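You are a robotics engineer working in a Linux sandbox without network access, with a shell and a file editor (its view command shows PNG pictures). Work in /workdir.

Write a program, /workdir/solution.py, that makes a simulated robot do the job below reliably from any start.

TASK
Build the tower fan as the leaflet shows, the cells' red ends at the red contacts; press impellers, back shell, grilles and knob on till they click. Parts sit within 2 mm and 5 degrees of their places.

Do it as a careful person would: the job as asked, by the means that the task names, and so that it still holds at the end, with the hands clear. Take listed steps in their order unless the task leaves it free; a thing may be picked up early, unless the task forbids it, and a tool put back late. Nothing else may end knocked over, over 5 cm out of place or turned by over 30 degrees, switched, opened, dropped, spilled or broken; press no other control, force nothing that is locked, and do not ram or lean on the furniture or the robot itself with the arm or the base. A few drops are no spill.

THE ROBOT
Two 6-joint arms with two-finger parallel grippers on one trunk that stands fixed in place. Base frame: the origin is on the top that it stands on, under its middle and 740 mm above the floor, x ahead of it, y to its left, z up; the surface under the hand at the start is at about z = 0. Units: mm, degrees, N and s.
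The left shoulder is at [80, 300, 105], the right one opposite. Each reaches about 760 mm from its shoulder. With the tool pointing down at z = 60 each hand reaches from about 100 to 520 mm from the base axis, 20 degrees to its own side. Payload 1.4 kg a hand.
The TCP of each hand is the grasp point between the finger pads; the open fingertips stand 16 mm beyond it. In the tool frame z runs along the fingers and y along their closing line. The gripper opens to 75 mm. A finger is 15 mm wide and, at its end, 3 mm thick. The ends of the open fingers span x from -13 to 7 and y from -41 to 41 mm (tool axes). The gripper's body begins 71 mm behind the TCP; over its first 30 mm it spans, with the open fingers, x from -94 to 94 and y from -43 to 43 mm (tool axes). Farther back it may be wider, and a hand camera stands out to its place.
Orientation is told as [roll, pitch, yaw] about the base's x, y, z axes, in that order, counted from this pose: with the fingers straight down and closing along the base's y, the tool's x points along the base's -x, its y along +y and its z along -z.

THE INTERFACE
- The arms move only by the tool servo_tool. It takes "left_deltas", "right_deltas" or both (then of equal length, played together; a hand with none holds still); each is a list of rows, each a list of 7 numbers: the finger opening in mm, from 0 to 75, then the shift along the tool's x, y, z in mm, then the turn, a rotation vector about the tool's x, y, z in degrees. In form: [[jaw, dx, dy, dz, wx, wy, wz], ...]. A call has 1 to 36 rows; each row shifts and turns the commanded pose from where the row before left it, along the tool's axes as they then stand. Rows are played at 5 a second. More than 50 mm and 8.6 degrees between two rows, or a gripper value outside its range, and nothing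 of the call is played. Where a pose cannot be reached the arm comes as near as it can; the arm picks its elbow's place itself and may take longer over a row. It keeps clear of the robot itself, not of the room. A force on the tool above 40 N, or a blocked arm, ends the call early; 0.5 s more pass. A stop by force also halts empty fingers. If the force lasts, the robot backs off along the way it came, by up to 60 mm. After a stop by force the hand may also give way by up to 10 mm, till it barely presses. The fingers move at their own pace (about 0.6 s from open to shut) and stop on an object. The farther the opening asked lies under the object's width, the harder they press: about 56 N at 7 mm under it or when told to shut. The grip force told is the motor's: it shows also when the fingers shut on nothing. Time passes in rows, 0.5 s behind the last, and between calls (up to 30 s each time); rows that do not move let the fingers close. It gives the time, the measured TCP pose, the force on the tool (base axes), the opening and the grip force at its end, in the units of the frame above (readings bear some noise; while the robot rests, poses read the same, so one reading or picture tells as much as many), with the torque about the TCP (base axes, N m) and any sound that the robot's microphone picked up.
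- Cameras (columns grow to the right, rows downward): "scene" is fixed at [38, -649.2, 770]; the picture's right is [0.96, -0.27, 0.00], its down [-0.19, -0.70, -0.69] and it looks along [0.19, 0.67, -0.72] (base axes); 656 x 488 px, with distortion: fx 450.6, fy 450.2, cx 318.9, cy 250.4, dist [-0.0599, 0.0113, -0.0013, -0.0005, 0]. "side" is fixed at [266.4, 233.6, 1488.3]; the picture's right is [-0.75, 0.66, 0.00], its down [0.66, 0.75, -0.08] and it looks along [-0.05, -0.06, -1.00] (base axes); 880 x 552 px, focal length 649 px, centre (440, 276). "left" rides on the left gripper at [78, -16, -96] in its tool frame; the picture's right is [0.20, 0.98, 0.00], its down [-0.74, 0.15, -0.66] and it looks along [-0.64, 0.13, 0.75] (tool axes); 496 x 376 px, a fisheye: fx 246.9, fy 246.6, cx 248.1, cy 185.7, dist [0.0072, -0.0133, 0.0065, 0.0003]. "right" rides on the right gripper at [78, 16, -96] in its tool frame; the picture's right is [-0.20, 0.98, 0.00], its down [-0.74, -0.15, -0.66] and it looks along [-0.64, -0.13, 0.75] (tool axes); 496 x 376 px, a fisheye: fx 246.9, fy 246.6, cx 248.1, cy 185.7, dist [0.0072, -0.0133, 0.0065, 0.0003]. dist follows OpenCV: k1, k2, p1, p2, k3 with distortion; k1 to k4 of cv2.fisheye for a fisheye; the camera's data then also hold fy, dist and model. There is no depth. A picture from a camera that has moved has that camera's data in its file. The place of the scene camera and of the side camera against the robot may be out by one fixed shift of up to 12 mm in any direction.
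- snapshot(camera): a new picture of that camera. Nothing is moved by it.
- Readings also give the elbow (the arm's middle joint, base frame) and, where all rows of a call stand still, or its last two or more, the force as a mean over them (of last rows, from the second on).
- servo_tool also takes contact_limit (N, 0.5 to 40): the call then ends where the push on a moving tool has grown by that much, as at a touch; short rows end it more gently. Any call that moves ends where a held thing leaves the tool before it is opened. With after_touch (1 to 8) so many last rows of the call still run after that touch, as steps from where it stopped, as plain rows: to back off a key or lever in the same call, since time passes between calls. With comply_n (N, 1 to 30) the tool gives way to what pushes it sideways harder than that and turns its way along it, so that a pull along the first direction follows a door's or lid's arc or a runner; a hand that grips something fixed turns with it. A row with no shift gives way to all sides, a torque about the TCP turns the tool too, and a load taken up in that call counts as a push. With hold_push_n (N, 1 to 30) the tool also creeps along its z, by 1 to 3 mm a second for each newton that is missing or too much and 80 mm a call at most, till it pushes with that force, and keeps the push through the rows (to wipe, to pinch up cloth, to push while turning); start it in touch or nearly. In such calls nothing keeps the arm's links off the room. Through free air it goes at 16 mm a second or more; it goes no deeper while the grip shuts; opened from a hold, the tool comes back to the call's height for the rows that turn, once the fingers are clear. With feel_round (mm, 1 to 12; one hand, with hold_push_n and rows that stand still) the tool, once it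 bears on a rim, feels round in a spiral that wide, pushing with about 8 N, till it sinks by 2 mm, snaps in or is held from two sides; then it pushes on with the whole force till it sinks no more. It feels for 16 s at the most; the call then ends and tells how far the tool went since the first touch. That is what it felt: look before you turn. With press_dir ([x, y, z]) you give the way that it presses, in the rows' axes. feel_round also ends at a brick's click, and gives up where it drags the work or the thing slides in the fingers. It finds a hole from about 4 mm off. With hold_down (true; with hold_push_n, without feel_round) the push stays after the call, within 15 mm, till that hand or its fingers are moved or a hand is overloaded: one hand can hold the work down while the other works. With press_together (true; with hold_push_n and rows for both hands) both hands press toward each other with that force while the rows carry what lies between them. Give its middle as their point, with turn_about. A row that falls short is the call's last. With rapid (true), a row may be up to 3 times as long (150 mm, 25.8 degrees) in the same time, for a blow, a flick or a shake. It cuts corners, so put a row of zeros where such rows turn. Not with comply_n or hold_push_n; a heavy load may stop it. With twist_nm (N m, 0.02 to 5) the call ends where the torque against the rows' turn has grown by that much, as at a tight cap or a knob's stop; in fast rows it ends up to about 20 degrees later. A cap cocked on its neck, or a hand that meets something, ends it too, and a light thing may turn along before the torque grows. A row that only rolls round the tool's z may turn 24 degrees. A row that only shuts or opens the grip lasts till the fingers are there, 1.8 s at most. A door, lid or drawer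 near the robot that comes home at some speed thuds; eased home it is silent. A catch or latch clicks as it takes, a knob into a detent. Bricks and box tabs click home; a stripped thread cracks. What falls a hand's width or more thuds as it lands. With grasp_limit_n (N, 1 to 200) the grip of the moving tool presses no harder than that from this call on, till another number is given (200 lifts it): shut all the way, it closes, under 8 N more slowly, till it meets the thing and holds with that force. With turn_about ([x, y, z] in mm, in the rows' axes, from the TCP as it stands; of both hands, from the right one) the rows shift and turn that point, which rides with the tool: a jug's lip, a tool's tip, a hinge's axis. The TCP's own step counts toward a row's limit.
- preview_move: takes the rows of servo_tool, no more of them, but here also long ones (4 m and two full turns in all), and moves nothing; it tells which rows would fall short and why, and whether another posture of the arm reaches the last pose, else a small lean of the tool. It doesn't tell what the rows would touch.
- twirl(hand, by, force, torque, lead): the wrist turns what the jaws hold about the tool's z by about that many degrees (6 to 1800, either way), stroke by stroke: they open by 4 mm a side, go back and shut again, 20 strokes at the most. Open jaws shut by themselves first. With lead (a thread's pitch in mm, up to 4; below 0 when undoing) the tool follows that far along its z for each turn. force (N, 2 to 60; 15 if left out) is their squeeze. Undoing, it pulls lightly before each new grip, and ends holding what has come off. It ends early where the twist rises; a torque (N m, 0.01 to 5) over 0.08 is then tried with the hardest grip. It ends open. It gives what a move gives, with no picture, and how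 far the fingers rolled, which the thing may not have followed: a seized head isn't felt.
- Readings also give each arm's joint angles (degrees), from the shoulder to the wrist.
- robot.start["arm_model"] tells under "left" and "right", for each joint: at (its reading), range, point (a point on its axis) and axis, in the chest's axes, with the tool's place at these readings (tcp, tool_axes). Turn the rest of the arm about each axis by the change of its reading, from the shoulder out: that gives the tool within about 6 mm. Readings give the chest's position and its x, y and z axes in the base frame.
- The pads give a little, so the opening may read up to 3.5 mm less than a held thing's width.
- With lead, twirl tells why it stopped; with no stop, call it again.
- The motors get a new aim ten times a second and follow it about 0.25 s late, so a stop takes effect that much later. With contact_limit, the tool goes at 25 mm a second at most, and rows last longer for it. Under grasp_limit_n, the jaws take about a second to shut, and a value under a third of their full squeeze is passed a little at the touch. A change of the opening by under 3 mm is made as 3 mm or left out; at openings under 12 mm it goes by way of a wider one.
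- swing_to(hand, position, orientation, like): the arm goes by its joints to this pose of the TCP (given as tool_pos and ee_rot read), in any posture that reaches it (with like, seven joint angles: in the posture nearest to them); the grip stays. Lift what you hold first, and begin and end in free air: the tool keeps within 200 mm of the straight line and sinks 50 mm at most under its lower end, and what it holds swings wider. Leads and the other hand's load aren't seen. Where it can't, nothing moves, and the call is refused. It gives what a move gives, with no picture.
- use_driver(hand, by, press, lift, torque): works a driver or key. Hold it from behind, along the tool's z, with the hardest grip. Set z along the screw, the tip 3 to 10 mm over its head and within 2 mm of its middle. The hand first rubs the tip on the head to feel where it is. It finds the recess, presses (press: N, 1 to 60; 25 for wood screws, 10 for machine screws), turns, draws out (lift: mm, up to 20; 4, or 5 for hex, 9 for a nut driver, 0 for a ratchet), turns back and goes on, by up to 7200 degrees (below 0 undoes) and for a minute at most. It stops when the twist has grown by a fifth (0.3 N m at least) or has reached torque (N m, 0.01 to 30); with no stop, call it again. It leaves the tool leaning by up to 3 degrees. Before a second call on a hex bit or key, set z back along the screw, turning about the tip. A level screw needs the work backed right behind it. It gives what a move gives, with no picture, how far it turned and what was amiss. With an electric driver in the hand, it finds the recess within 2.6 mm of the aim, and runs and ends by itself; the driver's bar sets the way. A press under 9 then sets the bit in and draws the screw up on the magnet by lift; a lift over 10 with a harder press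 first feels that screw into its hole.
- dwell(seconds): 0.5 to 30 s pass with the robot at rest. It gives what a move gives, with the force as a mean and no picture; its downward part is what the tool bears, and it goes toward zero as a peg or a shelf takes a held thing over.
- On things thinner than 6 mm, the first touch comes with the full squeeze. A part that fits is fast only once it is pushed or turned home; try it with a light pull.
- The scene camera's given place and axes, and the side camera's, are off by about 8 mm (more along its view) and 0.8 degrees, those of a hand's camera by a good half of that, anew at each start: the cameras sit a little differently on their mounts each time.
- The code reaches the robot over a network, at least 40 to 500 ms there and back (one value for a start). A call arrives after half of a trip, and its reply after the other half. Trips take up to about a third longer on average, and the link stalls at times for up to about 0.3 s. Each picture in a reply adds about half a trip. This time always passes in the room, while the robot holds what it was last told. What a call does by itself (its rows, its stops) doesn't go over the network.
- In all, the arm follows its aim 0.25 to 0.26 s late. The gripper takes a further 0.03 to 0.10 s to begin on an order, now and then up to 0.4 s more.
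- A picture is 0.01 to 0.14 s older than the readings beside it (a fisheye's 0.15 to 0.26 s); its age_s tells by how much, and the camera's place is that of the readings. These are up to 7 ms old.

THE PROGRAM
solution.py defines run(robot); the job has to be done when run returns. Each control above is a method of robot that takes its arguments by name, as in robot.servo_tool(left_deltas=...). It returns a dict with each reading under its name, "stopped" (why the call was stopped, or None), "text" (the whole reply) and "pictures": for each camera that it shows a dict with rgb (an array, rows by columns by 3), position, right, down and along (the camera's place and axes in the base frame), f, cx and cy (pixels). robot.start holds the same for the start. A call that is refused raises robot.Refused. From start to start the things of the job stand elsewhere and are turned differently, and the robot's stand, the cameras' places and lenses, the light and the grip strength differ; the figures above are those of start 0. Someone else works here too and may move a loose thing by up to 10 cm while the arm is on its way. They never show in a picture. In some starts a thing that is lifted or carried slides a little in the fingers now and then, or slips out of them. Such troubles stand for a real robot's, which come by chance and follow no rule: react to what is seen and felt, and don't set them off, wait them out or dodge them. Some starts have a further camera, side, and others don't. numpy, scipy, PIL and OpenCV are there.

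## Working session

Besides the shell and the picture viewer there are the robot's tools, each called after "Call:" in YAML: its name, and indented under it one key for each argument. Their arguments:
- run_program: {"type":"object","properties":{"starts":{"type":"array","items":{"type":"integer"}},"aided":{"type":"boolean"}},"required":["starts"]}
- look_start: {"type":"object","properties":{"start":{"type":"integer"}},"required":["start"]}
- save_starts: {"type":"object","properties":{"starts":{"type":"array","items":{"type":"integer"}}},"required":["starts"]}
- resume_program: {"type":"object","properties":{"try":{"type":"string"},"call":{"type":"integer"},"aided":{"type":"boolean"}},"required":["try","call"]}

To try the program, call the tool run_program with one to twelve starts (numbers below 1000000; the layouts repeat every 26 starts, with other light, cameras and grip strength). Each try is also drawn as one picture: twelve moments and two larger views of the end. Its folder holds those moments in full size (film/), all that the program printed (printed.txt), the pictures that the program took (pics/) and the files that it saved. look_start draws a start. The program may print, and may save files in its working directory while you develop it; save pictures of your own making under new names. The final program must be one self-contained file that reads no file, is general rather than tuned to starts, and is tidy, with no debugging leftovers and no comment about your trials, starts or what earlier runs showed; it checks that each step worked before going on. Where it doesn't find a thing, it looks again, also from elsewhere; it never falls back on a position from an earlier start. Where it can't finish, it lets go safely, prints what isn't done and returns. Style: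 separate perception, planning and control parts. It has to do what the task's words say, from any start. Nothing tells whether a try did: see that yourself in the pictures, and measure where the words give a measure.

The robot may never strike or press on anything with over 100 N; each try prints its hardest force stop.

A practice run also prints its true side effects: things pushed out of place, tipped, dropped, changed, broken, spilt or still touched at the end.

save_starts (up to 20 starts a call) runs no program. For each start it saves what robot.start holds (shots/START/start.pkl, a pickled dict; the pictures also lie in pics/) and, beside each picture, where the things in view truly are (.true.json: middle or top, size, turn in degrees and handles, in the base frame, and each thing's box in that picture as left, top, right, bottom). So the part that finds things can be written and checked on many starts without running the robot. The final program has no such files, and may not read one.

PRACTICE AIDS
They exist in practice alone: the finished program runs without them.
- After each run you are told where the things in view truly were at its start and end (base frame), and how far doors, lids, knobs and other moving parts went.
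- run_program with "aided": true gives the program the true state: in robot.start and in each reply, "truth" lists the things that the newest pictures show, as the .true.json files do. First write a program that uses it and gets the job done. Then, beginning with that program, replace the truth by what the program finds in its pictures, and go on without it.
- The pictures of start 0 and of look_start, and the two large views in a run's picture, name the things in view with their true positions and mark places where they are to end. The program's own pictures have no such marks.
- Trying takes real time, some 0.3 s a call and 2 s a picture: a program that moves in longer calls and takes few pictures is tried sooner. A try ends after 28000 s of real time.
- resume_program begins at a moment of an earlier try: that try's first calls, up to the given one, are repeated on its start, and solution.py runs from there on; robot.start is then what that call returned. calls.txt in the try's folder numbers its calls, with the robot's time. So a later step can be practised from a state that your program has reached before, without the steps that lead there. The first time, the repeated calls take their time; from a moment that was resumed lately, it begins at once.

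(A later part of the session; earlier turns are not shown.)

```bash
cd /workdir && cat src/n_job.py
```

```text
# ================================================= control: moving and looking about

SCAN = np.array([[10, 7, 95, 72, 60, 95], [-14, 8, 84, 74, 79, 85], [20, 8, 92, 75, 90, 20], [-4, 10, 90, 84, 106, -32],
                 [14, -12, 125, 83, 138, -80], [29, -13, 127, 74, 136, -103]], float)


class Workplace:
    """Both arms, and what they know of the room."""

    def __init__(self, robot):
        self.world = World()
        self.arms = [Arm(robot, hand) for hand in SIDES]
        self.rigs = [arm.rig for arm in self.arms]
        self.parked = set()

    def arm_of(self, rig):
        return self.arms[self.rigs.index(rig)]

    @contextlib.contextmanager
    def minding(self, rig, tool):
        """Remembers a pose of the tool if the step that goes there doesn't work."""
        try:
            yield
        except Trouble as trouble:
            if not isinstance(trouble, Displaced):
                self.world.mishaps.append((rig, tool))
            raise

    def cross(self, arm, goal, jaw, rest):
        hand = hand_balls(arm.side, round(max(jaw or 0, arm.width)))
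        if arm.load:
            hand = np.vstack([hand, load_balls(arm.load.part.kind, arm.load.held)])
        paths = [] if goal is None else routes(Space(self.world, arm.rig), arm.angles, goal, hand)
        path = next(filter(arm.reaches, itertools.islice(paths, 5)), None)
        if path is None:
            raise Trouble(f'the {arm.hand} arm has no way to its place')
        arm.follow(path, jaw, rest)

    def park(self, arm):
        if arm not in self.parked:
            self.cross(arm, arm.rig.angles(parking(self.world, arm.side)[0], 0), None, 0)
            self.parked.add(arm)

    def travel(self, arm, goal, jaw=None):
        """Takes an arm to link angles, with the other arm out of its way."""
        for other in self.arms:
            if other is not arm:
                self.park(other)
        self.parked.discard(arm)
        self.cross(arm, goal, jaw, 2)

    def survey(self):
        """Looks over the table with both hands, finds the parts, and calibrates the arms on them."""
        world = self.world
        for turn in (0, 8, 16):
            if world.shell is None:
                for arm in self.arms:
                    self.scan(arm, SCAN - (turn, turn / 2, 0, 0, 0, 0))
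                world.shell = find_shell(world.views, front_outline, SHELL_TOP)
        if world.shell is None:
            raise Trouble('the front shell is not to be seen')
        world.draw_map()
        self.calibrate_on_shell(True)
        self.calibrate_on_shell(False)
        for arm in self.arms:
            world.views += self.views_of_shell(arm)
        sightings = self.calibrate_on_shell(False)
        for _ in range(2):
            world.start_over()
            for view in world.views:
                world.take_stock(view)
            calibrate_on_parts(world, self.rigs, sightings)
        world.draw_map()
        for _ in range(6):
            if any(world.lacks(kind) for kind in KIT):
                self.look_further()

    def scan(self, arm, postures):
        """Looks round from high up, and sees from the fingers, open and shut, how the camera sits on the hand."""
        views = []
        for count, goal in enumerate(postures):
            path = [lifted(arm.rig, angles, 125) for angles in between(arm.angles, goal, 6)]
            arm.follow(path + [goal], 0 if count % 2 else 75, rest=2)
            views.append(arm.snapshot())
        arm.rig.learn_mount([view.picture for view in views[:5]])
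        for view in views:
            hide_hand(view.picture, arm.rig.mount)
        self.world.views += views

    def views_of_shell(self, arm):
        views = []
        for goal in shell_views(self.world, arm.rig):
            with contextlib.suppress(Trouble):
                self.travel(arm, goal, 0)
                views.append(arm.look())
        return views

    def calibrate_on_shell(self, widely):
        world = self.world
        sightings = [(view, 'shell', fit) for view in world.views
                     for fit in [sight_front_shell(view, world.shell, widely)] if fit]
        places = {'shell': world.shell}
        calibrate(self.rigs, places, sightings, 5)
        world.shell = places['shell']
        return sightings

    def look_further(self):
        """Looks where parts are likeliest to lie unseen."""
        rig, goal = best_view(self.world, self.rigs)
        with contextlib.suppress(Trouble), self.minding(rig, rig.tool(goal)):
            self.travel(self.arm_of(rig), goal, 0)
            view = self.arm_of(rig).look()
            self.world.seek_back_shell([view])
            self.world.take_stock(view)

    def search(self, kind):
        """Looks from place to place till a loose part of a kind is known."""
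        for _ in range(30):
            if self.world.of_kind(kind):
                return
            self.look_further()
        raise Trouble(f'no {kind.name} is to be seen')


# ================================================================== control: the job

NUDGES = [(0, 0), (1, 0), (-1, 0), (0, 1), (0, -1), (1.6, 0.8), (-1.6, -0.8), (1.6, -0.8), (-1.6, 0.8)]
SEATED = 2.6                                            # a part that is no higher over its seat has gone in


@dataclass
class Load:
    """A held part, with its pose in the tool's frame as it was gripped and as it was last seen."""
    part: Part
    grasp: Grasp
    gripped: np.ndarray
    held: np.ndarray


class Builder(Workplace):
    """Takes the parts one by one and builds them in."""

    def __init__(self, robot):
        super().__init__(robot)
        self.shell = None                               # the front shell's pose as the working arm last saw it

    def build(self):
        self.survey()
        for kind, count in KIT.items():
            for _ in range(7 + 5 * count):
                if free_seats(self.world, kind):
                    self.search(kind)
                    try:
                        self.advance(kind)
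                    except Trouble as trouble:
                        print(f'Trying again: {trouble}.')
                        self.recover()
            if free_seats(self.world, kind):
                raise Trouble(f'a {kind.name} could not be built in')

    def advance(self, kind):
        """Builds in a part of a kind, or moves it to where it can be taken for that."""
        plan = plan_next(self.world, self.rigs, kind)
        if plan is None:
            for part in self.world.of_kind(kind):
                self.world.lose(part, part.pose)
            raise Trouble(f'no arm can take a {kind.name} where it seems to lie')
        rig, arm = plan.take.rig, self.arm_of(plan.take.rig)
        with self.minding(rig, plan.take.tool(kind, grasp_frame(kind, plan.part.pose))):
            self.take(arm, plan.part, plan.take)
        with self.minding(rig, plan.put.tool(kind, self.world.shell @ plan.frame if plan.seated else plan.frame)):
            if plan.seated:
                self.insert(arm, plan)
                self.check_seated(arm, plan)
            else:
                self.put_down(arm, plan.put, plan.frame)

    def recover(self):
        """Gets the hands free and clear after a step that did not work."""
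        for arm in self.arms:
            for _ in range(4):
                with contextlib.suppress(Trouble):
                    self.clear(arm)
                    break
            else:
                raise Trouble(f'the {arm.hand} hand does not get clear')

    def clear(self, arm):
        if arm.load and arm.width < HANDLING[arm.load.part.kind].width - 7:
            self.world.lose(arm.load.part, levelled(arm.tool, 0))
            arm.load = None
        if arm not in self.parked and arm.tool[2, 3] < 115:
            arm.rise(min(55, 120 - arm.tool[2, 3]))
        if arm.load:
            self.put_down(arm, arm.load.grasp, grasp_frame(arm.load.part.kind, arm.load.part.pose))

    def finish(self):
        for arm in self.arms:
            with contextlib.suppress(Trouble):
                self.clear(arm)
            with contextlib.suppress(Trouble):
                self.park(arm)

    # ------------------------------------------------------------ on the table

    def take(self, arm, part, grasp):
        """Grasps a part that lies on the table, and lifts it."""
        kind, how, planned = part.kind, HANDLING[part.kind], grasp_frame(part.kind, part.pose)
        self.travel(arm, stance(arm.rig, raised(grasp.tool(kind, planned), HOVER)), grasp.opening(kind))
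        view = arm.look()
        self.world.take_stock(view)
        seen, tool = self.aim_at(view, part, grasp, planned, 18)
        fresh = rated_on_table(Space(self.world, arm.rig, part), grasp, kind, grasp_frame(kind, part.pose))
        if fresh is None or fresh.ease < min(grasp.ease - 10, EASY):
            raise Displaced(f'there is less room round the {kind.name} than it seemed')
        arm.go_straight(raised(tool, APPROACH), 15)
        seen, tool = self.aim_at(arm.look(), part, grasp, planned, 4)
        arm.lower(tool, 1.3 if kind is CELL else 2)
        held = inv(arm.tool) @ seen @ grasp.rolled
        held[1, 3] = 0
        arm.grip(0)
        width = arm.width
        if abs(width - how.width) > 3.5:
            arm.grip(grasp.opening(kind))
            raise Trouble(f'the fingers shut to {width} mm on the {kind.name}')
        arm.load = Load(part, grasp, held, held)
        self.world.loose.remove(part)
        arm.rise(25)
        self.sight_load(arm, arm.look())

    def aim_at(self, view, part, grasp, planned, doubt):
        """A loose part's pose as a view shows it, and the tool's pose on it."""
        seen = locate(view, part, doubt) if part in self.world.loose else None
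        if seen is None:
            self.world.lose(part, part.pose)
            raise Displaced(f'the {part.kind.name} is not where it was')
        part.pose = levelled(seen, lying_height(part.kind, seen))
        frame = grasp_frame(part.kind, seen)
        shift = twist_of(inv(planned) @ frame)
        if norm(shift[:2]) > 20 or abs(shift[5]) > 10:
            raise Displaced(f'the {part.kind.name} has moved')
        return seen, grasp.tool(part.kind, frame)

    def put_down(self, arm, grasp, frame):
        """Puts the held part down at a frame on the table."""
        load, kind = arm.load, arm.load.part.kind
        self.travel(arm, stance(arm.rig, raised(grasp.placing(kind, load.held, frame), 35)))
        self.sight_load(arm, arm.look())
        tool = grasp.placing(kind, load.held, frame)
        arm.go_straight(raised(tool, 7), 10)
        self.sink(arm, tool, -1.5)
        load.part.pose = levelled(arm.tool @ load.held @ inv(grasp.rolled), frame[2, 3])
        self.world.loose.append(load.part)
        self.let_go(arm, grasp.opening(kind))

    def sink(self, arm, tool, low, entry=math.inf):
        """Lowers the held part in light steps toward a pose of the tool, till it is that low over it or stops.

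        Down to the height entry only the shoulder turns, which keeps the part best in line. Gives the height.
        """
        held, stalls = arm.load.held, 0
        height = ((arm.tool - tool) @ held)[2, 3]
        while height > low and stalls < 3:
            if height > entry - 1.5 > 0:
                arm.follow([arm.dipped(held, max(4, height - entry + 2.5))], rest=2, free=False, force=2.5 * stalls)
            else:
                arm.go_straight(raised(tool, height - 4), 2.5, False, 2.5 * stalls)
            height, before = ((arm.tool - tool) @ held)[2, 3], height
            stalls = stalls + 1 if before - height < 1 else 0
        return height

    def let_go(self, arm, jaw):
        arm.grip(jaw)
        arm.load = None
        arm.rise(40)

    def sight_load(self, arm, view):
        """Updates the pose of the held part, which may have slid in the fingers, from a view."""
        load, kind = arm.load, arm.load.part.kind
        if arm.width < HANDLING[kind].width - 7:
            raise Displaced(f'the {kind.name} has slipped out')
        fit = fit_held(view.picture, kind, arm.rig.mount, load.gripped)
        load.held = arm.rig.mount @ fit.seen_at
        return fit

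    # ------------------------------------------------------------ in the shell

    def insert(self, arm, plan):
        """Lowers the held part into its seat and presses it home. Where it catches, it tries a little aside."""
        kind, how = plan.part.kind, HANDLING[plan.part.kind]
        self.shell = self.world.shell
        tool = raised(plan.put.placing(kind, arm.load.held, self.shell @ plan.frame), how.clear)
        if kind is BACK:
            self.look_past(arm, tool)
        self.travel(arm, stance(arm.rig, raised(tool, 12)))
        tool = self.sight_seat(arm, plan)
        slide = inv(arm.load.gripped) @ arm.load.held
        if slide[2, 3] < -4.5 or tilt_of(slide) > 4:
            raise Displaced(f'the {kind.name} has slid in the fingers')
        arm.go_straight(raised(tool, how.clear), 5)
        arm.settle(raised(tool, how.clear))
        arm.clicked = False
        for nudge in NUDGES:
            if (arm.tool - tool)[2, 3] < how.entry + 2:
                arm.go_straight(raised(tool, how.entry + 9), 6, False)
            if not 2 < (arm.tool - tool)[2, 3] - how.entry < 7:
                arm.go_straight(raised(tool, how.entry + 4.5), 6)
            tool = self.line_up(arm, plan, nudge)
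            if self.sink(arm, tool, 1, how.entry) < SEATED + how.clicks and self.press_home(arm, plan):
                return
        raise Trouble(f'the {kind.name} does not go in')

    def look_past(self, arm, tool):
        """Looks at the assembly from a little aside, since the held back shell would hide it."""
        space, hand = Space(self.world, arm.rig), hand_balls(arm.side, 60)
        sides = [stance(arm.rig, pose(side * 50 * self.shell[:3, 1]) @ raised(tool, 4)) for side in (-1, 1)]
        self.travel(arm, max((angles for angles in sides if angles is not None), default=None,
                             key=lambda angles: min(20, space.room(angles, hand)) + min(10, joint_margin(angles))))
        view = arm.look()
        self.sight_load(arm, view)
        self.sight_assembly(arm, view)

    def sight_assembly(self, arm, view):
        """Updates the front shell's pose from a view, unless too little of it shows."""
        world, hidden = self.world, view.picture.hidden
        if arm.load:
            hidden = hiding(view.picture, arm.load.part.kind, inv(arm.rig.mount) @ arm.load.held)
        fit = fit_outline(view.picture, assembly_outline(world.built), inv(view.camera) @ world.shell,
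                          (2, 2, 1, 0.4, 0.4, 0.5), (8, 6, 4, 3, 2, 2), hidden)
        if fit.shown > 0.1 and fit.support > 0.6:
            self.shell = view.camera @ fit.seen_at
            world.shell = moved(world.shell, twist_of(inv(world.shell) @ self.shell) * (0.2, 0.2, 0, 0, 0, 0.2))
        return fit

    def sight_seat(self, arm, plan):
        """Looks at the held part and the assembly, and gives the tool's pose that seats the part."""
        view = arm.look()
        self.sight_load(arm, view)
        self.sight_assembly(arm, view)
        return plan.put.placing(plan.part.kind, arm.load.held, self.shell @ plan.frame)

    def line_up(self, arm, plan, nudge):
        """Brings the held part closely over its seat, moved by a nudge. Gives the tool's pose that seats it there."""
        kind, how = plan.part.kind, HANDLING[plan.part.kind]
        span = max(math.hypot(x, y) + radius for x, y, radius, _ in kind.bodies) if how.across else 0
        for _ in range(4):
            tool = pose(self.shell[:3, :2] @ nudge) @ self.sight_seat(arm, plan)
            held = arm.load.held
            entry = raised(tool, how.entry) @ held
            if norm(arm.miss(held, entry, span)) < how.slack:
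                break
            arm.trim(held, entry, span, 0.75 * how.slack)
        return tool

    def press_home(self, arm, plan):
        """Presses the held part down; one that clicks, harder and harder till it does. Tells whether it is home."""
        clicks = HANDLING[plan.part.kind].clicks
        for force in (14, 18, 22, 26, 30, 33) if clicks else (5,):
            if not arm.clicked:
                arm.press(force)
        arm.relax()
        tool = self.sight_seat(arm, plan)
        return arm.clicked if clicks else ((arm.tool - tool) @ arm.load.held)[2, 3] < SEATED

    def check_seated(self, arm, plan):
        """Lets go of a part that has gone in, and looks whether it sits in its place."""
        kind, world = plan.part.kind, self.world
        turned = flat(*plan.frame[:3, 3], yaw_of(inv(self.shell) @ arm.tool @ arm.load.held))
        part = Part(kind, plan.frame if HANDLING[kind].across else turned)
        world.built.append(part)
        self.let_go(arm, arm.width + (7 if kind is CELL else 11))
        view = arm.look()
        self.sight_assembly(arm, view)
        fit = fit_seated(view, self.shell, part, world.built)
        return fit, twist_of(inv(self.shell @ part.pose) @ view.camera @ fit.seen_at)


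def run(robot):
    builder = Builder(robot)
    try:
        builder.build()
        print('The fan is built.')
    except Trouble as trouble:
        print(f'Not done: {trouble}.')
    builder.finish()
```

```bash
cd /workdir && cat src/a_head.py src/b_kin.py src/c_pic.py src/d_shapes.py
```

```text
"""Builds the tower fan with two arms, by sight from the hand cameras.

Units are mm, degrees and N. Poses are 4x4 matrices. A small change of pose is a
"twist": a shift followed by a rotation vector.
"""
import contextlib
import functools
import itertools
import math
from dataclasses import dataclass, replace
from typing import Callable

import cv2
import numpy as np

RAD = math.pi / 180
SIDES = {'left': 1, 'right': -1}


class Trouble(Exception):
    """A step that did not work."""


class Displaced(Trouble):
    """A thing is not where it was."""


# ======================================================================= geometry

def rot(vector):
    return cv2.Rodrigues(np.array(vector, float) * RAD)[0]


def rotvec(matrix):
    sine = np.array([matrix[2, 1] - matrix[1, 2], matrix[0, 2] - matrix[2, 0], matrix[1, 0] - matrix[0, 1]]) / 2
    if matrix[0, 0] + matrix[1, 1] + matrix[2, 2] < 2.99:
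        return cv2.Rodrigues(np.ascontiguousarray(matrix[:3, :3]))[0].ravel() / RAD
    return sine / np.sinc(math.asin(norm(sine)) / math.pi) / RAD


def pose(shift=(0, 0, 0), turn=(0, 0, 0)):
    out = np.eye(4)
    out[:3, :3] = rot(turn)
    out[:3, 3] = shift
    return out


def moved(frame, twist):
    return frame @ pose(twist[:3], twist[3:])


def twist_of(frame):
    return np.concatenate([frame[:3, 3], rotvec(frame)])


def inv(frame):
    out = np.eye(4)
    out[:3, :3] = frame[:3, :3].T
    out[:3, 3] = -frame[:3, 3] @ frame[:3, :3]
    return out


def apply(frame, points):
    return np.asarray(points, float) @ frame[:3, :3].T + frame[:3, 3]


def adjoint(frame):
    """Turns a twist given in the frame into one given in its parent."""
    x, y, z = frame[:3, 3] * RAD
    out = np.zeros((6, 6))
    out[:3, :3] = out[3:, 3:] = frame[:3, :3]
    out[:3, 3:] = np.array([[0, -z, y], [z, 0, -x], [-y, x, 0]]) @ frame[:3, :3]
    return out


def norm(vectors):
    return np.sqrt((np.asarray(vectors) ** 2).sum(-1))


def yaw_of(frame):
    return math.atan2(frame[1, 0], frame[0, 0]) / RAD


def tilt_of(frame):
    return math.acos(min(1.0, max(-1.0, frame[2, 2]))) / RAD


def flat(x, y, z=0.0, yaw=0.0):
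    return pose((x, y, z), (0, 0, yaw))


def wrap(angle, period=360.0):
    return (angle + period / 2) % period - period / 2


# ===================================================================== kinematics

DOWN = np.diag([-1.0, 1.0, -1.0, 1.0])                  # the tool with its fingers straight down
ARM_BASE = np.array([60.0, 300.0, 105.0])               # of the left arm; the right one is its mirror image
SHOULDER, UPPER_ARM, FOREARM, FOREARM_BEND, WRIST = 20.0, 264.0, 252.24, 103.76, 74.0
TCP_FROM_WRIST = np.array([44.0, 0.0, 166.3])
JOINT_LOW = np.array([-148.0, -88, 36, -88, 2, -118])   # the elbow is kept from stretching out
JOINT_HIGH = np.array([173.0, 118, 175, 88, 178, 118])


def chain(side, q):
    """A point on each joint's axis, the axes, and the tool's pose."""
    swing = rot((0, 0, -side * q[0]))
    ahead, across, up = swing.T
    lean, rise = q[1] * RAD, (FOREARM_BEND - q[1] - q[2]) * RAD
    base = ARM_BASE * (1, side, 1)
    shoulder = base + SHOULDER * ahead
    elbow = shoulder + UPPER_ARM * (math.sin(lean) * ahead + math.cos(lean) * up)
    knuckle = elbow + FOREARM * (math.cos(rise) * ahead + math.sin(rise) * up)
    pitched = swing @ rot((0, q[1] + q[2] + q[3] - 180, 0))
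    wrist = knuckle - WRIST * pitched[:, 2]
    tool = np.eye(4)
    tool[:3, :3] = pitched @ rot((side * (q[4] - 90), 0, 0)) @ rot((0, 0, side * q[5])) @ DOWN[:3, :3]
    tool[:3, 3] = wrist + tool[:3, :3] @ TCP_FROM_WRIST
    points = np.array([base, shoulder, elbow, knuckle, wrist, wrist])
    axes = np.array([-side * up, across, across, across, side * pitched[:, 0], -side * tool[:3, 2]])
    return points, axes, tool


def forward(side, q):
    return chain(side, q)[2]


def jacobian(side, q, at):
    """Shift of the point `at` and turn of the tool, in base axes, for a degree of each joint."""
    points, axes, _ = chain(side, q)
    return np.vstack([np.cross(axes, at - points).T * RAD, axes.T])


def inverse(side, tool):
    """The joint angles for a pose of the tool, or None beyond the arm's length."""
    wrist = tool[:3, 3] - tool[:3, :3] @ TCP_FROM_WRIST - ARM_BASE * (1, side, 1)
    heading = math.atan2(wrist[1], wrist[0]) / RAD
    m = rot((0, 0, -heading)) @ tool[:3, :3] @ DOWN[:3, :3]
    pitch, roll, spin = math.atan2(m[0, 2], m[2, 2]), -math.asin(m[1, 2]), math.atan2(m[1, 0], m[1, 1])
    out = math.hypot(wrist[0], wrist[1]) - SHOULDER + WRIST * math.sin(pitch)
    up = wrist[2] + WRIST * math.cos(pitch)
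    span = math.hypot(out, up)
    if not 30 < span < UPPER_ARM + FOREARM - 6:
        return None
    lean = math.atan2(out, up) - math.acos((UPPER_ARM ** 2 + span ** 2 - FOREARM ** 2) / (2 * UPPER_ARM * span))
    rise = math.atan2(up - UPPER_ARM * math.cos(lean), out - UPPER_ARM * math.sin(lean))
    return np.array([-side * heading, lean / RAD, FOREARM_BEND - (lean + rise) / RAD,
                     180 - FOREARM_BEND + (pitch + rise) / RAD, 90 + side * roll / RAD, side * spin / RAD])


def joint_margin(q):
    return -99.0 if q is None else min((q - JOINT_LOW).min(), (JOINT_HIGH - q).min())


def read_tool(reply, hand):
    roll, pitch, yaw = reply[hand + '_ee_rot']
    return flat(*reply[hand + '_tool_pos'], yaw) @ pose(turn=(0, pitch, 0)) @ pose(turn=(roll, 0, 0)) @ DOWN


def read_joints(reply, hand):
    """The joint readings, made finer by the reading of the tool's pose."""
    q = np.delete(np.array(reply[hand + '_joint angles'], float), 2)
    told, model = read_tool(reply, hand), forward(SIDES[hand], q)
    weight = np.repeat([10.0, 25.0], 3)
    miss = np.concatenate([told[:3, 3] - model[:3, 3], rotvec(told @ inv(model))]) * weight
    slope = jacobian(SIDES[hand], q, model[:3, 3]) * weight[:, None]
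    return q + np.linalg.solve(slope.T @ slope + np.eye(6) * 800, slope.T @ miss)


# ================================================== perception: pictures and edges

class Picture:
    """One picture of a hand's fisheye camera, with the readings that belong to it."""

    def __init__(self, data, jaw):
        self.rgb = cv2.GaussianBlur(data['rgb'].astype(np.float32), (0, 0), 0.6)
        self.focal = np.array([data['f'], data.get('fy', data['f'])])
        self.centre = np.array([data['cx'], data['cy']])
        self.bend = np.array([*data['dist'][::-1], 1.0])
        self.size = np.array(self.rgb.shape[1::-1])
        self.jaw = jaw
        self.hidden = np.ones(self.rgb.shape[:2], np.uint8)
        cv2.circle(self.hidden, tuple(self.centre.astype(int)), int(1.08 * self.focal[0]), 0, -1)
        self.hidden[:3] = self.hidden[-3:] = self.hidden[:, :3] = self.hidden[:, -3:] = 1

    def project(self, points):
        """Pixels of points that are given in the camera's frame."""
        off = np.hypot(points[..., 0], points[..., 1]) + 1e-9
        angle = np.arctan2(off, points[..., 2])
        scale = angle * np.polyval(self.bend, np.minimum(angle, 1.3) ** 2) / off
        return points[..., :2] * scale[..., None] * self.focal + self.centre

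    def rays(self, pixels):
        plane = (np.asarray(pixels, float) - self.centre) / self.focal
        angle = off = norm(plane) + 1e-9
        for _ in range(3):
            angle = off / np.polyval(self.bend, angle ** 2)
        return np.concatenate([plane * (np.sin(angle) / off)[..., None], np.cos(angle)[..., None]], -1)

    def lookup(self, image, pixels):
        at = np.clip(np.rint(pixels), 0, self.size - 1).astype(int)
        return image[at[..., 1], at[..., 0]]

    def sample(self, pixels):
        return cv2.remap(self.rgb, pixels.astype(np.float32), None, cv2.INTER_LINEAR, borderMode=cv2.BORDER_REPLICATE)

    def cover(self, mask, points, margin):
        """Marks in the mask the hull of points that are given in the camera's frame."""
        hull = cv2.convexHull(np.rint(self.project(points)).astype(np.int32))
        cv2.fillConvexPoly(mask, hull, 1)
        if margin:
            cv2.polylines(mask, [hull], True, 1, 2 * margin)

    def find_edges(self, pixels, normals, tint, reach):
        """How far along each normal the nearest good edge lies, and its strength.

        The tint of an edge is the way that the colour changes along its normal; zeros stand for any change.
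        """
        steps = np.arange(-reach - 1, reach + 1.1, 0.5)
        line = pixels[:, None] + steps[:, None] * normals[:, None]
        aside = normals[:, None, ::-1] * (1, -1)
        profile = (self.sample(line - aside) + self.sample(line) + self.sample(line + aside)) / 3
        change = profile[:, 2:] - profile[:, :-2]
        slope = np.where(tint.any(1)[:, None], (change * tint[:, None]).sum(2), norm(change) / math.sqrt(3))
        before, middle, after = slope[:, :-2], slope[:, 1:-1], slope[:, 2:]
        steps = steps[2:-2]
        merit = np.where((middle >= before) & (middle > after), middle * np.exp(-0.5 * (steps / reach) ** 2), 0)
        pick = np.arange(len(pixels)), merit.argmax(1)
        before, middle, after = before[pick], middle[pick], after[pick]
        offset = steps[pick[1]] + 0.25 * (before - after) / np.minimum(before - 2 * middle + after, -1e-6)
        found = merit[pick] > 0
        return np.where(found, offset, 0), np.where(found, middle, 0)


# An outline is an array with a row for each point of a thing's edges: the point, the edge's direction, and its
# tint, which is how the colour on the edge's left differs from that on its right.
ANY, BRIGHT = (0, 0, 0), (1 / 3, 1 / 3, 1 / 3)
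RED, GREEN, BLUE = (1, 0, 0), (0, 1, 0), (0, 0, 1)


def edge_rows(points, directions, tint):
    return np.hstack([points, np.broadcast_to(directions, points.shape), np.broadcast_to(tint, points.shape)])


def polyline(corners, spacing, tint):
    rows = []
    for start, end in itertools.pairwise(np.array(corners, float)):
        length = norm(end - start)
        count = max(1, round(length / spacing))
        rows.append(edge_rows(start + np.outer((np.arange(count) + 0.5) / count, end - start),
                              (end - start) / length, tint))
    return np.vstack(rows)


def arc(centre, radius, spacing, tint, start=0.0, end=360.0):
    """A level arc; seen from above, its inside is on the left when the angle grows."""
    count = max(1, round(abs(end - start) * RAD * radius / spacing))
    angle = (start + (end - start) * (np.arange(count) + 0.5) / count) * RAD
    x, y, z = np.cos(angle), np.sin(angle), np.zeros(count)
    return edge_rows(centre + radius * np.stack([x, y, z], 1), np.sign(end - start) * np.stack([-y, x, z], 1), tint)


def match_outline(picture, outline, seen_at, reach, hidden):
    """Matches an outline, whose pose in the camera's frame is seen_at, with the picture's edges.

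    Gives for each point in view: how far off its edge lies, the edge's strength, and how the point moves
    across the edge with a twist of the thing.
    """
    points = apply(seen_at, outline[:, :3])
    pixels = picture.project(points)
    shown = picture.lookup(hidden, pixels) == 0
    outline, points, pixels = outline[shown], points[shown], pixels[shown]
    if not len(outline):
        return np.zeros(0), np.zeros(0), np.zeros((0, 6))
    drift = (picture.project(points[:, None] + 0.01 * seen_at[:3, :3].T) - pixels[:, None]) / 0.01
    along = (outline[:, 3:6, None] * drift).sum(1)
    normals = along[:, ::-1] * (1, -1) / (norm(along)[:, None] + 1e-9)
    offset, strength = picture.find_edges(pixels, normals, outline[:, 6:], reach)
    slope = (drift * normals[:, None]).sum(2)
    return offset, strength, np.hstack([slope, np.cross(outline[:, :3], slope) * RAD])


def edge_weights(offset, strength, reach):
    """Weak and far edges count little."""
    spread = max(0.45, reach / 3.5)
    return np.clip(strength / 6 - 0.3, 0, 1) / (spread ** 2 + offset ** 2) * (abs(offset) < 4 * spread)


# ================================================== perception: shapes of the parts
#
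# A part's frame lies in the middle of its underside, with z up. The front shell's lies in its top face, with x
# toward the round end. Each outline function takes the camera's place in that frame and a spacing of the points.
# A tube (inner radius, outer radius, low, high) is an upright solid that may hide edges.

SHELL_TOP = 25.0                                        # height of the front shell's top face above the table
SHELL_END, SHELL_HALF, SHELL_WALL = 153.55, 30.15, 2.75
WELLS, WELL_RADIUS, BAY_END = (-0.5, 61.5, 123.5), 25.55, -31.0
BOARD_X = -131.5
COLLAR_FOOT, BACK_TOP, COLLAR_TOP = 33.0, 37.4, 42.2
CELL_RADIUS = 9.0
YELLOW, LIME, LEAF, NAVY = (0.5, 0.5, -1), (0, 1, -0.4), (-1, 1, 0), (-0.7, 0, 0.7)
PALE, MINT, CRIMSON = (0, 0.3, 0.7), (-0.4, 0.7, 0.5), (0.7, -0.7, 0)

MOTOR_TUBES = [(19.2, 25.1, 0, 27.5), (19.2, 21.3, 27.5, 31.6), (-1, 12, 0, 24)]
DUCT_TUBES = [(21.5, 25.9, 0, 3), (18, 23.4, 3, 14), (16.9, 22.3, 14, 25.2)]
COLLAR_TUBES = [(23.1, 26.5, BACK_TOP, COLLAR_TOP)]
BOARD_TUBES = [(-1, 9, 1, 14), (-1, 4.5, 14, 51)]


def ring(radius, z, spacing, tint, x=0.0, y=0.0):
    """A level circle, with the tint inside it or, for a radius below 0, outside."""
    return arc((x, y, z), abs(radius), spacing, tint, 0, math.copysign(360, radius))


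def bearing(point):
    return math.atan2(point[1], point[0]) / RAD


def flanks(eye, radius, low, high, spacing, tint, foot=True):
    """The two sides of an upright cylinder, and the near part of its foot."""
    away = math.hypot(eye[0], eye[1])
    if away < radius * 1.15:
        return np.zeros((0, 9))
    heading, half = bearing(eye), math.acos(radius / away) / RAD
    first, last = (radius * rot((0, 0, heading + turn))[:2, 0] for turn in (-half, half))
    rows = [polyline([(*first, high), (*first, low)], spacing * 1.5, tint),
            polyline([(*last, low), (*last, high)], spacing * 1.5, tint)]
    if foot:
        rows.append(arc((0, 0, low), radius, spacing, tint, heading - half, heading + half))
    return np.vstack(rows)


def placed(frame, outline):
    return np.hstack([apply(frame, outline[:, :3]), outline[:, 3:6] @ frame[:3, :3].T, outline[:, 6:]])


def in_sight(outline, eye, tubes, frame=np.eye(4)):
    """The outline without the points that tubes, which stand in the frame, hide from the eye."""
    points = apply(inv(frame), outline[:, :3])
    ray = apply(inv(frame), eye) - points
    nearest = -(points[:, :2] * ray[:, :2]).sum(1) / ((ray[:, :2] ** 2).sum(1) + 1e-9)
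    hidden = np.zeros(len(points), bool)
    for inner, outer, low, high in tubes:
        first, last = np.sort(np.clip((np.array([[low], [high]]) - points[:, 2]) / (ray[:, 2] + 1e-9), 0, 1), 0)
        *ends, least = (norm(points[:, :2] + part[:, None] * ray[:, :2])
                        for part in (first, last, np.clip(nearest, first, last)))
        hidden |= (last > first + 1e-3) & (least < outer - 0.4) & (np.maximum(*ends) > inner + 0.4)
    return outline[~hidden]


def silhouette(eye, patches, spacing, tint):
    """The outer edge, as the eye sees it, of a small body that is made of flat patches."""
    ahead = patches.mean((0, 1)) - eye
    scale, right = 5 * norm(ahead), np.cross(ahead, (0.01, 0, 1))
    axes = np.array([right, np.cross(ahead, right), ahead])
    axes /= norm(axes)[:, None]
    seen = (patches - eye) @ axes.T
    depth = np.zeros((260, 260), np.float32)
    for corners, far in zip(np.rint((seen[..., :2] / seen[..., 2:] * scale + 130) * 16), seen[..., 2].mean(1)):
        cv2.fillConvexPoly(depth, corners.astype(np.int32), float(far), shift=4)
    edge = max(cv2.findContours((depth > 0).astype(np.uint8), cv2.RETR_EXTERNAL, cv2.CHAIN_APPROX_NONE)[0], key=len)
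    edge, before, after = (np.roll(edge[:, 0], shift, 0)[::max(1, round(3 * spacing))] for shift in (0, 4, -4))
    smooth = ((before - edge) * (after - edge)).sum(1) < -0.8 * norm(before - edge) * norm(after - edge)
    points = np.hstack([(edge - 130) / scale, np.ones((len(edge), 1))]) * depth[edge[:, 1], edge[:, 0], None]
    along = (after - before) / (norm(after - before)[:, None] + 1e-9)
    return edge_rows(points @ axes + eye, along @ axes[:2], tint)[smooth]


def shell_rim(z, spacing, tint):
    end, half = -SHELL_END, SHELL_HALF
    return np.vstack([polyline([(WELLS[2], half, z), (end + 3, half, z)], spacing, tint),
                      polyline([(end, half - 3, z), (end, 3 - half, z)], spacing, tint),
                      polyline([(end + 3, -half, z), (WELLS[2], -half, z)], spacing, tint),
                      arc((WELLS[2], 0, z), half, spacing, tint, -90, 90)])


def front_outline(eye, spacing, wells=WELLS):
    end, half = SHELL_WALL - SHELL_END, SHELL_HALF - SHELL_WALL
    bay = polyline([(BAY_END, -half, 0), (end, -half, 0), (end, half, 0), (BAY_END, half, 0), (BAY_END, -half, 0)],
                   spacing * 1.5, BLUE)
    return np.vstack([shell_rim(0, spacing * 1.5, BLUE), bay] + [ring(-WELL_RADIUS, 0, spacing, BLUE, x) for x in wells])


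def back_outline(eye, spacing, collars=WELLS):
    foot = shell_rim(0, spacing * 1.5, NAVY)
    facing = ((eye - foot[:, :3]) * foot[:, [4, 3, 5]] * (1, -1, 0)).sum(1) > 0.1 * norm(eye - foot[:, :3])
    outline = np.vstack([shell_rim(BACK_TOP, spacing * 1.5, BLUE), foot[facing],
                         ring(-4.8, BACK_TOP, spacing / 2, BLUE, BOARD_X)]
                        + [ring(-23.1, COLLAR_TOP, spacing, BLUE, x) for x in collars])
    for x in WELLS:
        outline = in_sight(outline, eye, COLLAR_TUBES, flat(x, 0))
    return outline


def motor_outline(eye, spacing):
    shoulder = [arc((0, 0, 27.5), 25.1, spacing, PALE, bearing(eye) + turn, bearing(eye) + turn + 65)
                for turn in (75, -140)]
    outline = np.vstack([ring(-19.2, 31.6, spacing, PALE), flanks(eye, 25.1, 0, 27.5, spacing, PALE)] + shoulder)
    return in_sight(outline, eye, MOTOR_TUBES)


def duct_outline(eye, spacing):
    skirt = arc((0, 0, 2.95), 25.9, spacing * 1.5, MINT, bearing(eye) - 90, bearing(eye) + 90)
    return np.vstack([ring(-16.87, 25.2, spacing, MINT), ring(22.26, 25.2, spacing, MINT), skirt])


def grille_outline(eye, spacing):
    return np.vstack([ring(29.23, 11.2, spacing, PALE), ring(-26.2, 11.2, spacing * 1.5, PALE),
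                      flanks(eye, 29.23, 0, 11.2, spacing * 1.5, PALE)])


def knob_outline(eye, spacing):
    return np.vstack([ring(11.07, 13.75, spacing / 1.5, PALE), flanks(eye, 11.07, 0, 13.75, spacing / 1.5, PALE)])


def impeller_patches():
    """A conical hub with a dome, and seven helical blades."""
    def surface(radius, angle, z):
        grid = np.stack(np.broadcast_arrays(radius * np.cos(angle * RAD), radius * np.sin(angle * RAD), z), -1)
        return np.stack([grid[:-1, :-1], grid[:-1, 1:], grid[1:, 1:], grid[1:, :-1]], 2).reshape(-1, 4, 3)

    hub = np.array([[14.45, 0], [8.7, 11.35], [7.5, 13.05], [4.35, 14.3], [0, 14.75]])
    rise = np.linspace(0, 1, 4)
    radius = 7.7 + np.array([[0], [0.5], [1]]) * (11.1 - 2.35 * rise)
    blades = [surface(radius, 360 / 7 * blade + 54.5 * (rise - 0.5) + face / radius / RAD, 12.9 * rise - 0.4)
              for blade in range(7) for face in (-0.83, 0.83)]
    return np.vstack([surface(hub[:, :1], np.arange(0, 361, 22.5), hub[:, 1:])] + blades)


IMPELLER_PATCHES = impeller_patches()


def impeller_outline(eye, spacing):
    return silhouette(eye, IMPELLER_PATCHES, spacing, YELLOW)


CELL_AXIS = pose((0, 0, CELL_RADIUS), (0, -90, 0))      # its z points to the red end, which lies toward -x


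def cell_outline(eye, spacing):
    eye = apply(inv(CELL_AXIS), eye)

    def hoop(z, far_side, way, tint):
        middle = bearing(eye) + 180 * far_side
        return arc((0, 0, z), CELL_RADIUS, spacing / 1.5, tint, middle - 65 * way, middle + 65 * way)

    ends = [hoop(z, eye[2] / z > 1, 1 if eye[2] > z else -1, tint) for z, tint in ((-32.1, LIME), (32.0, CRIMSON))]
    return placed(CELL_AXIS, np.vstack([flanks(eye, CELL_RADIUS, -30.5, 23.3, spacing, LIME, False),
                                        hoop(24.6, False, 1, CRIMSON)] + ends))


def board_outline(eye, spacing):
    edge = polyline([(-15, -23, 0.9), (15, -23, 0.9), (15, 23, 0.9), (-15, 23, 0.9), (-15, -23, 0.9)], spacing, LEAF)
    holes = [ring(-2.3, 0.9, spacing / 1.5, LEAF, 0, y) for y in (-17, 17)]
    return in_sight(np.vstack([edge] + holes), eye, BOARD_TUBES)


@dataclass(frozen=True, eq=False)
class Kind:
    name: str
    outline: Callable
    colour: str
    period: float                                       # a turn by this angle leaves it the same; 0 if it is round
    bodies: list                                        # upright cylinders (x, y, radius, height) that fill it


def in_line(half_length, radius, height):
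    return [(x, 0, radius, height) for x in np.linspace(radius - half_length, half_length - radius, 9)]


MOTOR = Kind('motor', motor_outline, 'pale', 0, [(0, 0, 25, 31.6)])
IMPELLER = Kind('impeller', impeller_outline, 'yellow', 360 / 7, [(0, 0, 18.7, 14.7)])
DUCT = Kind('duct', duct_outline, 'pale', 0, [(0, 0, 26, 3), (0, 0, 23.5, 25.5)])
CELL = Kind('cell', cell_outline, 'lime', 360, in_line(32.5, CELL_RADIUS, 18))
BOARD = Kind('board', board_outline, 'leaf', 180, [(0, -10, 17, 3), (0, 10, 17, 3), (0, 0, 8, 14), (0, 0, 3.5, 51)])
BACK = Kind('back shell', back_outline, 'blue', 360, in_line(SHELL_END + 3, 31.5, COLLAR_TOP))
GRILLE = Kind('grille', grille_outline, 'pale', 0, [(0, 0, 29.3, 11.8)])
KNOB = Kind('knob', knob_outline, 'pale', 0, [(0, 0, 11.2, 15)])
KIT = {MOTOR: 3, IMPELLER: 3, DUCT: 3, CELL: 2, BOARD: 1, BACK: 1, GRILLE: 3, KNOB: 1}
```

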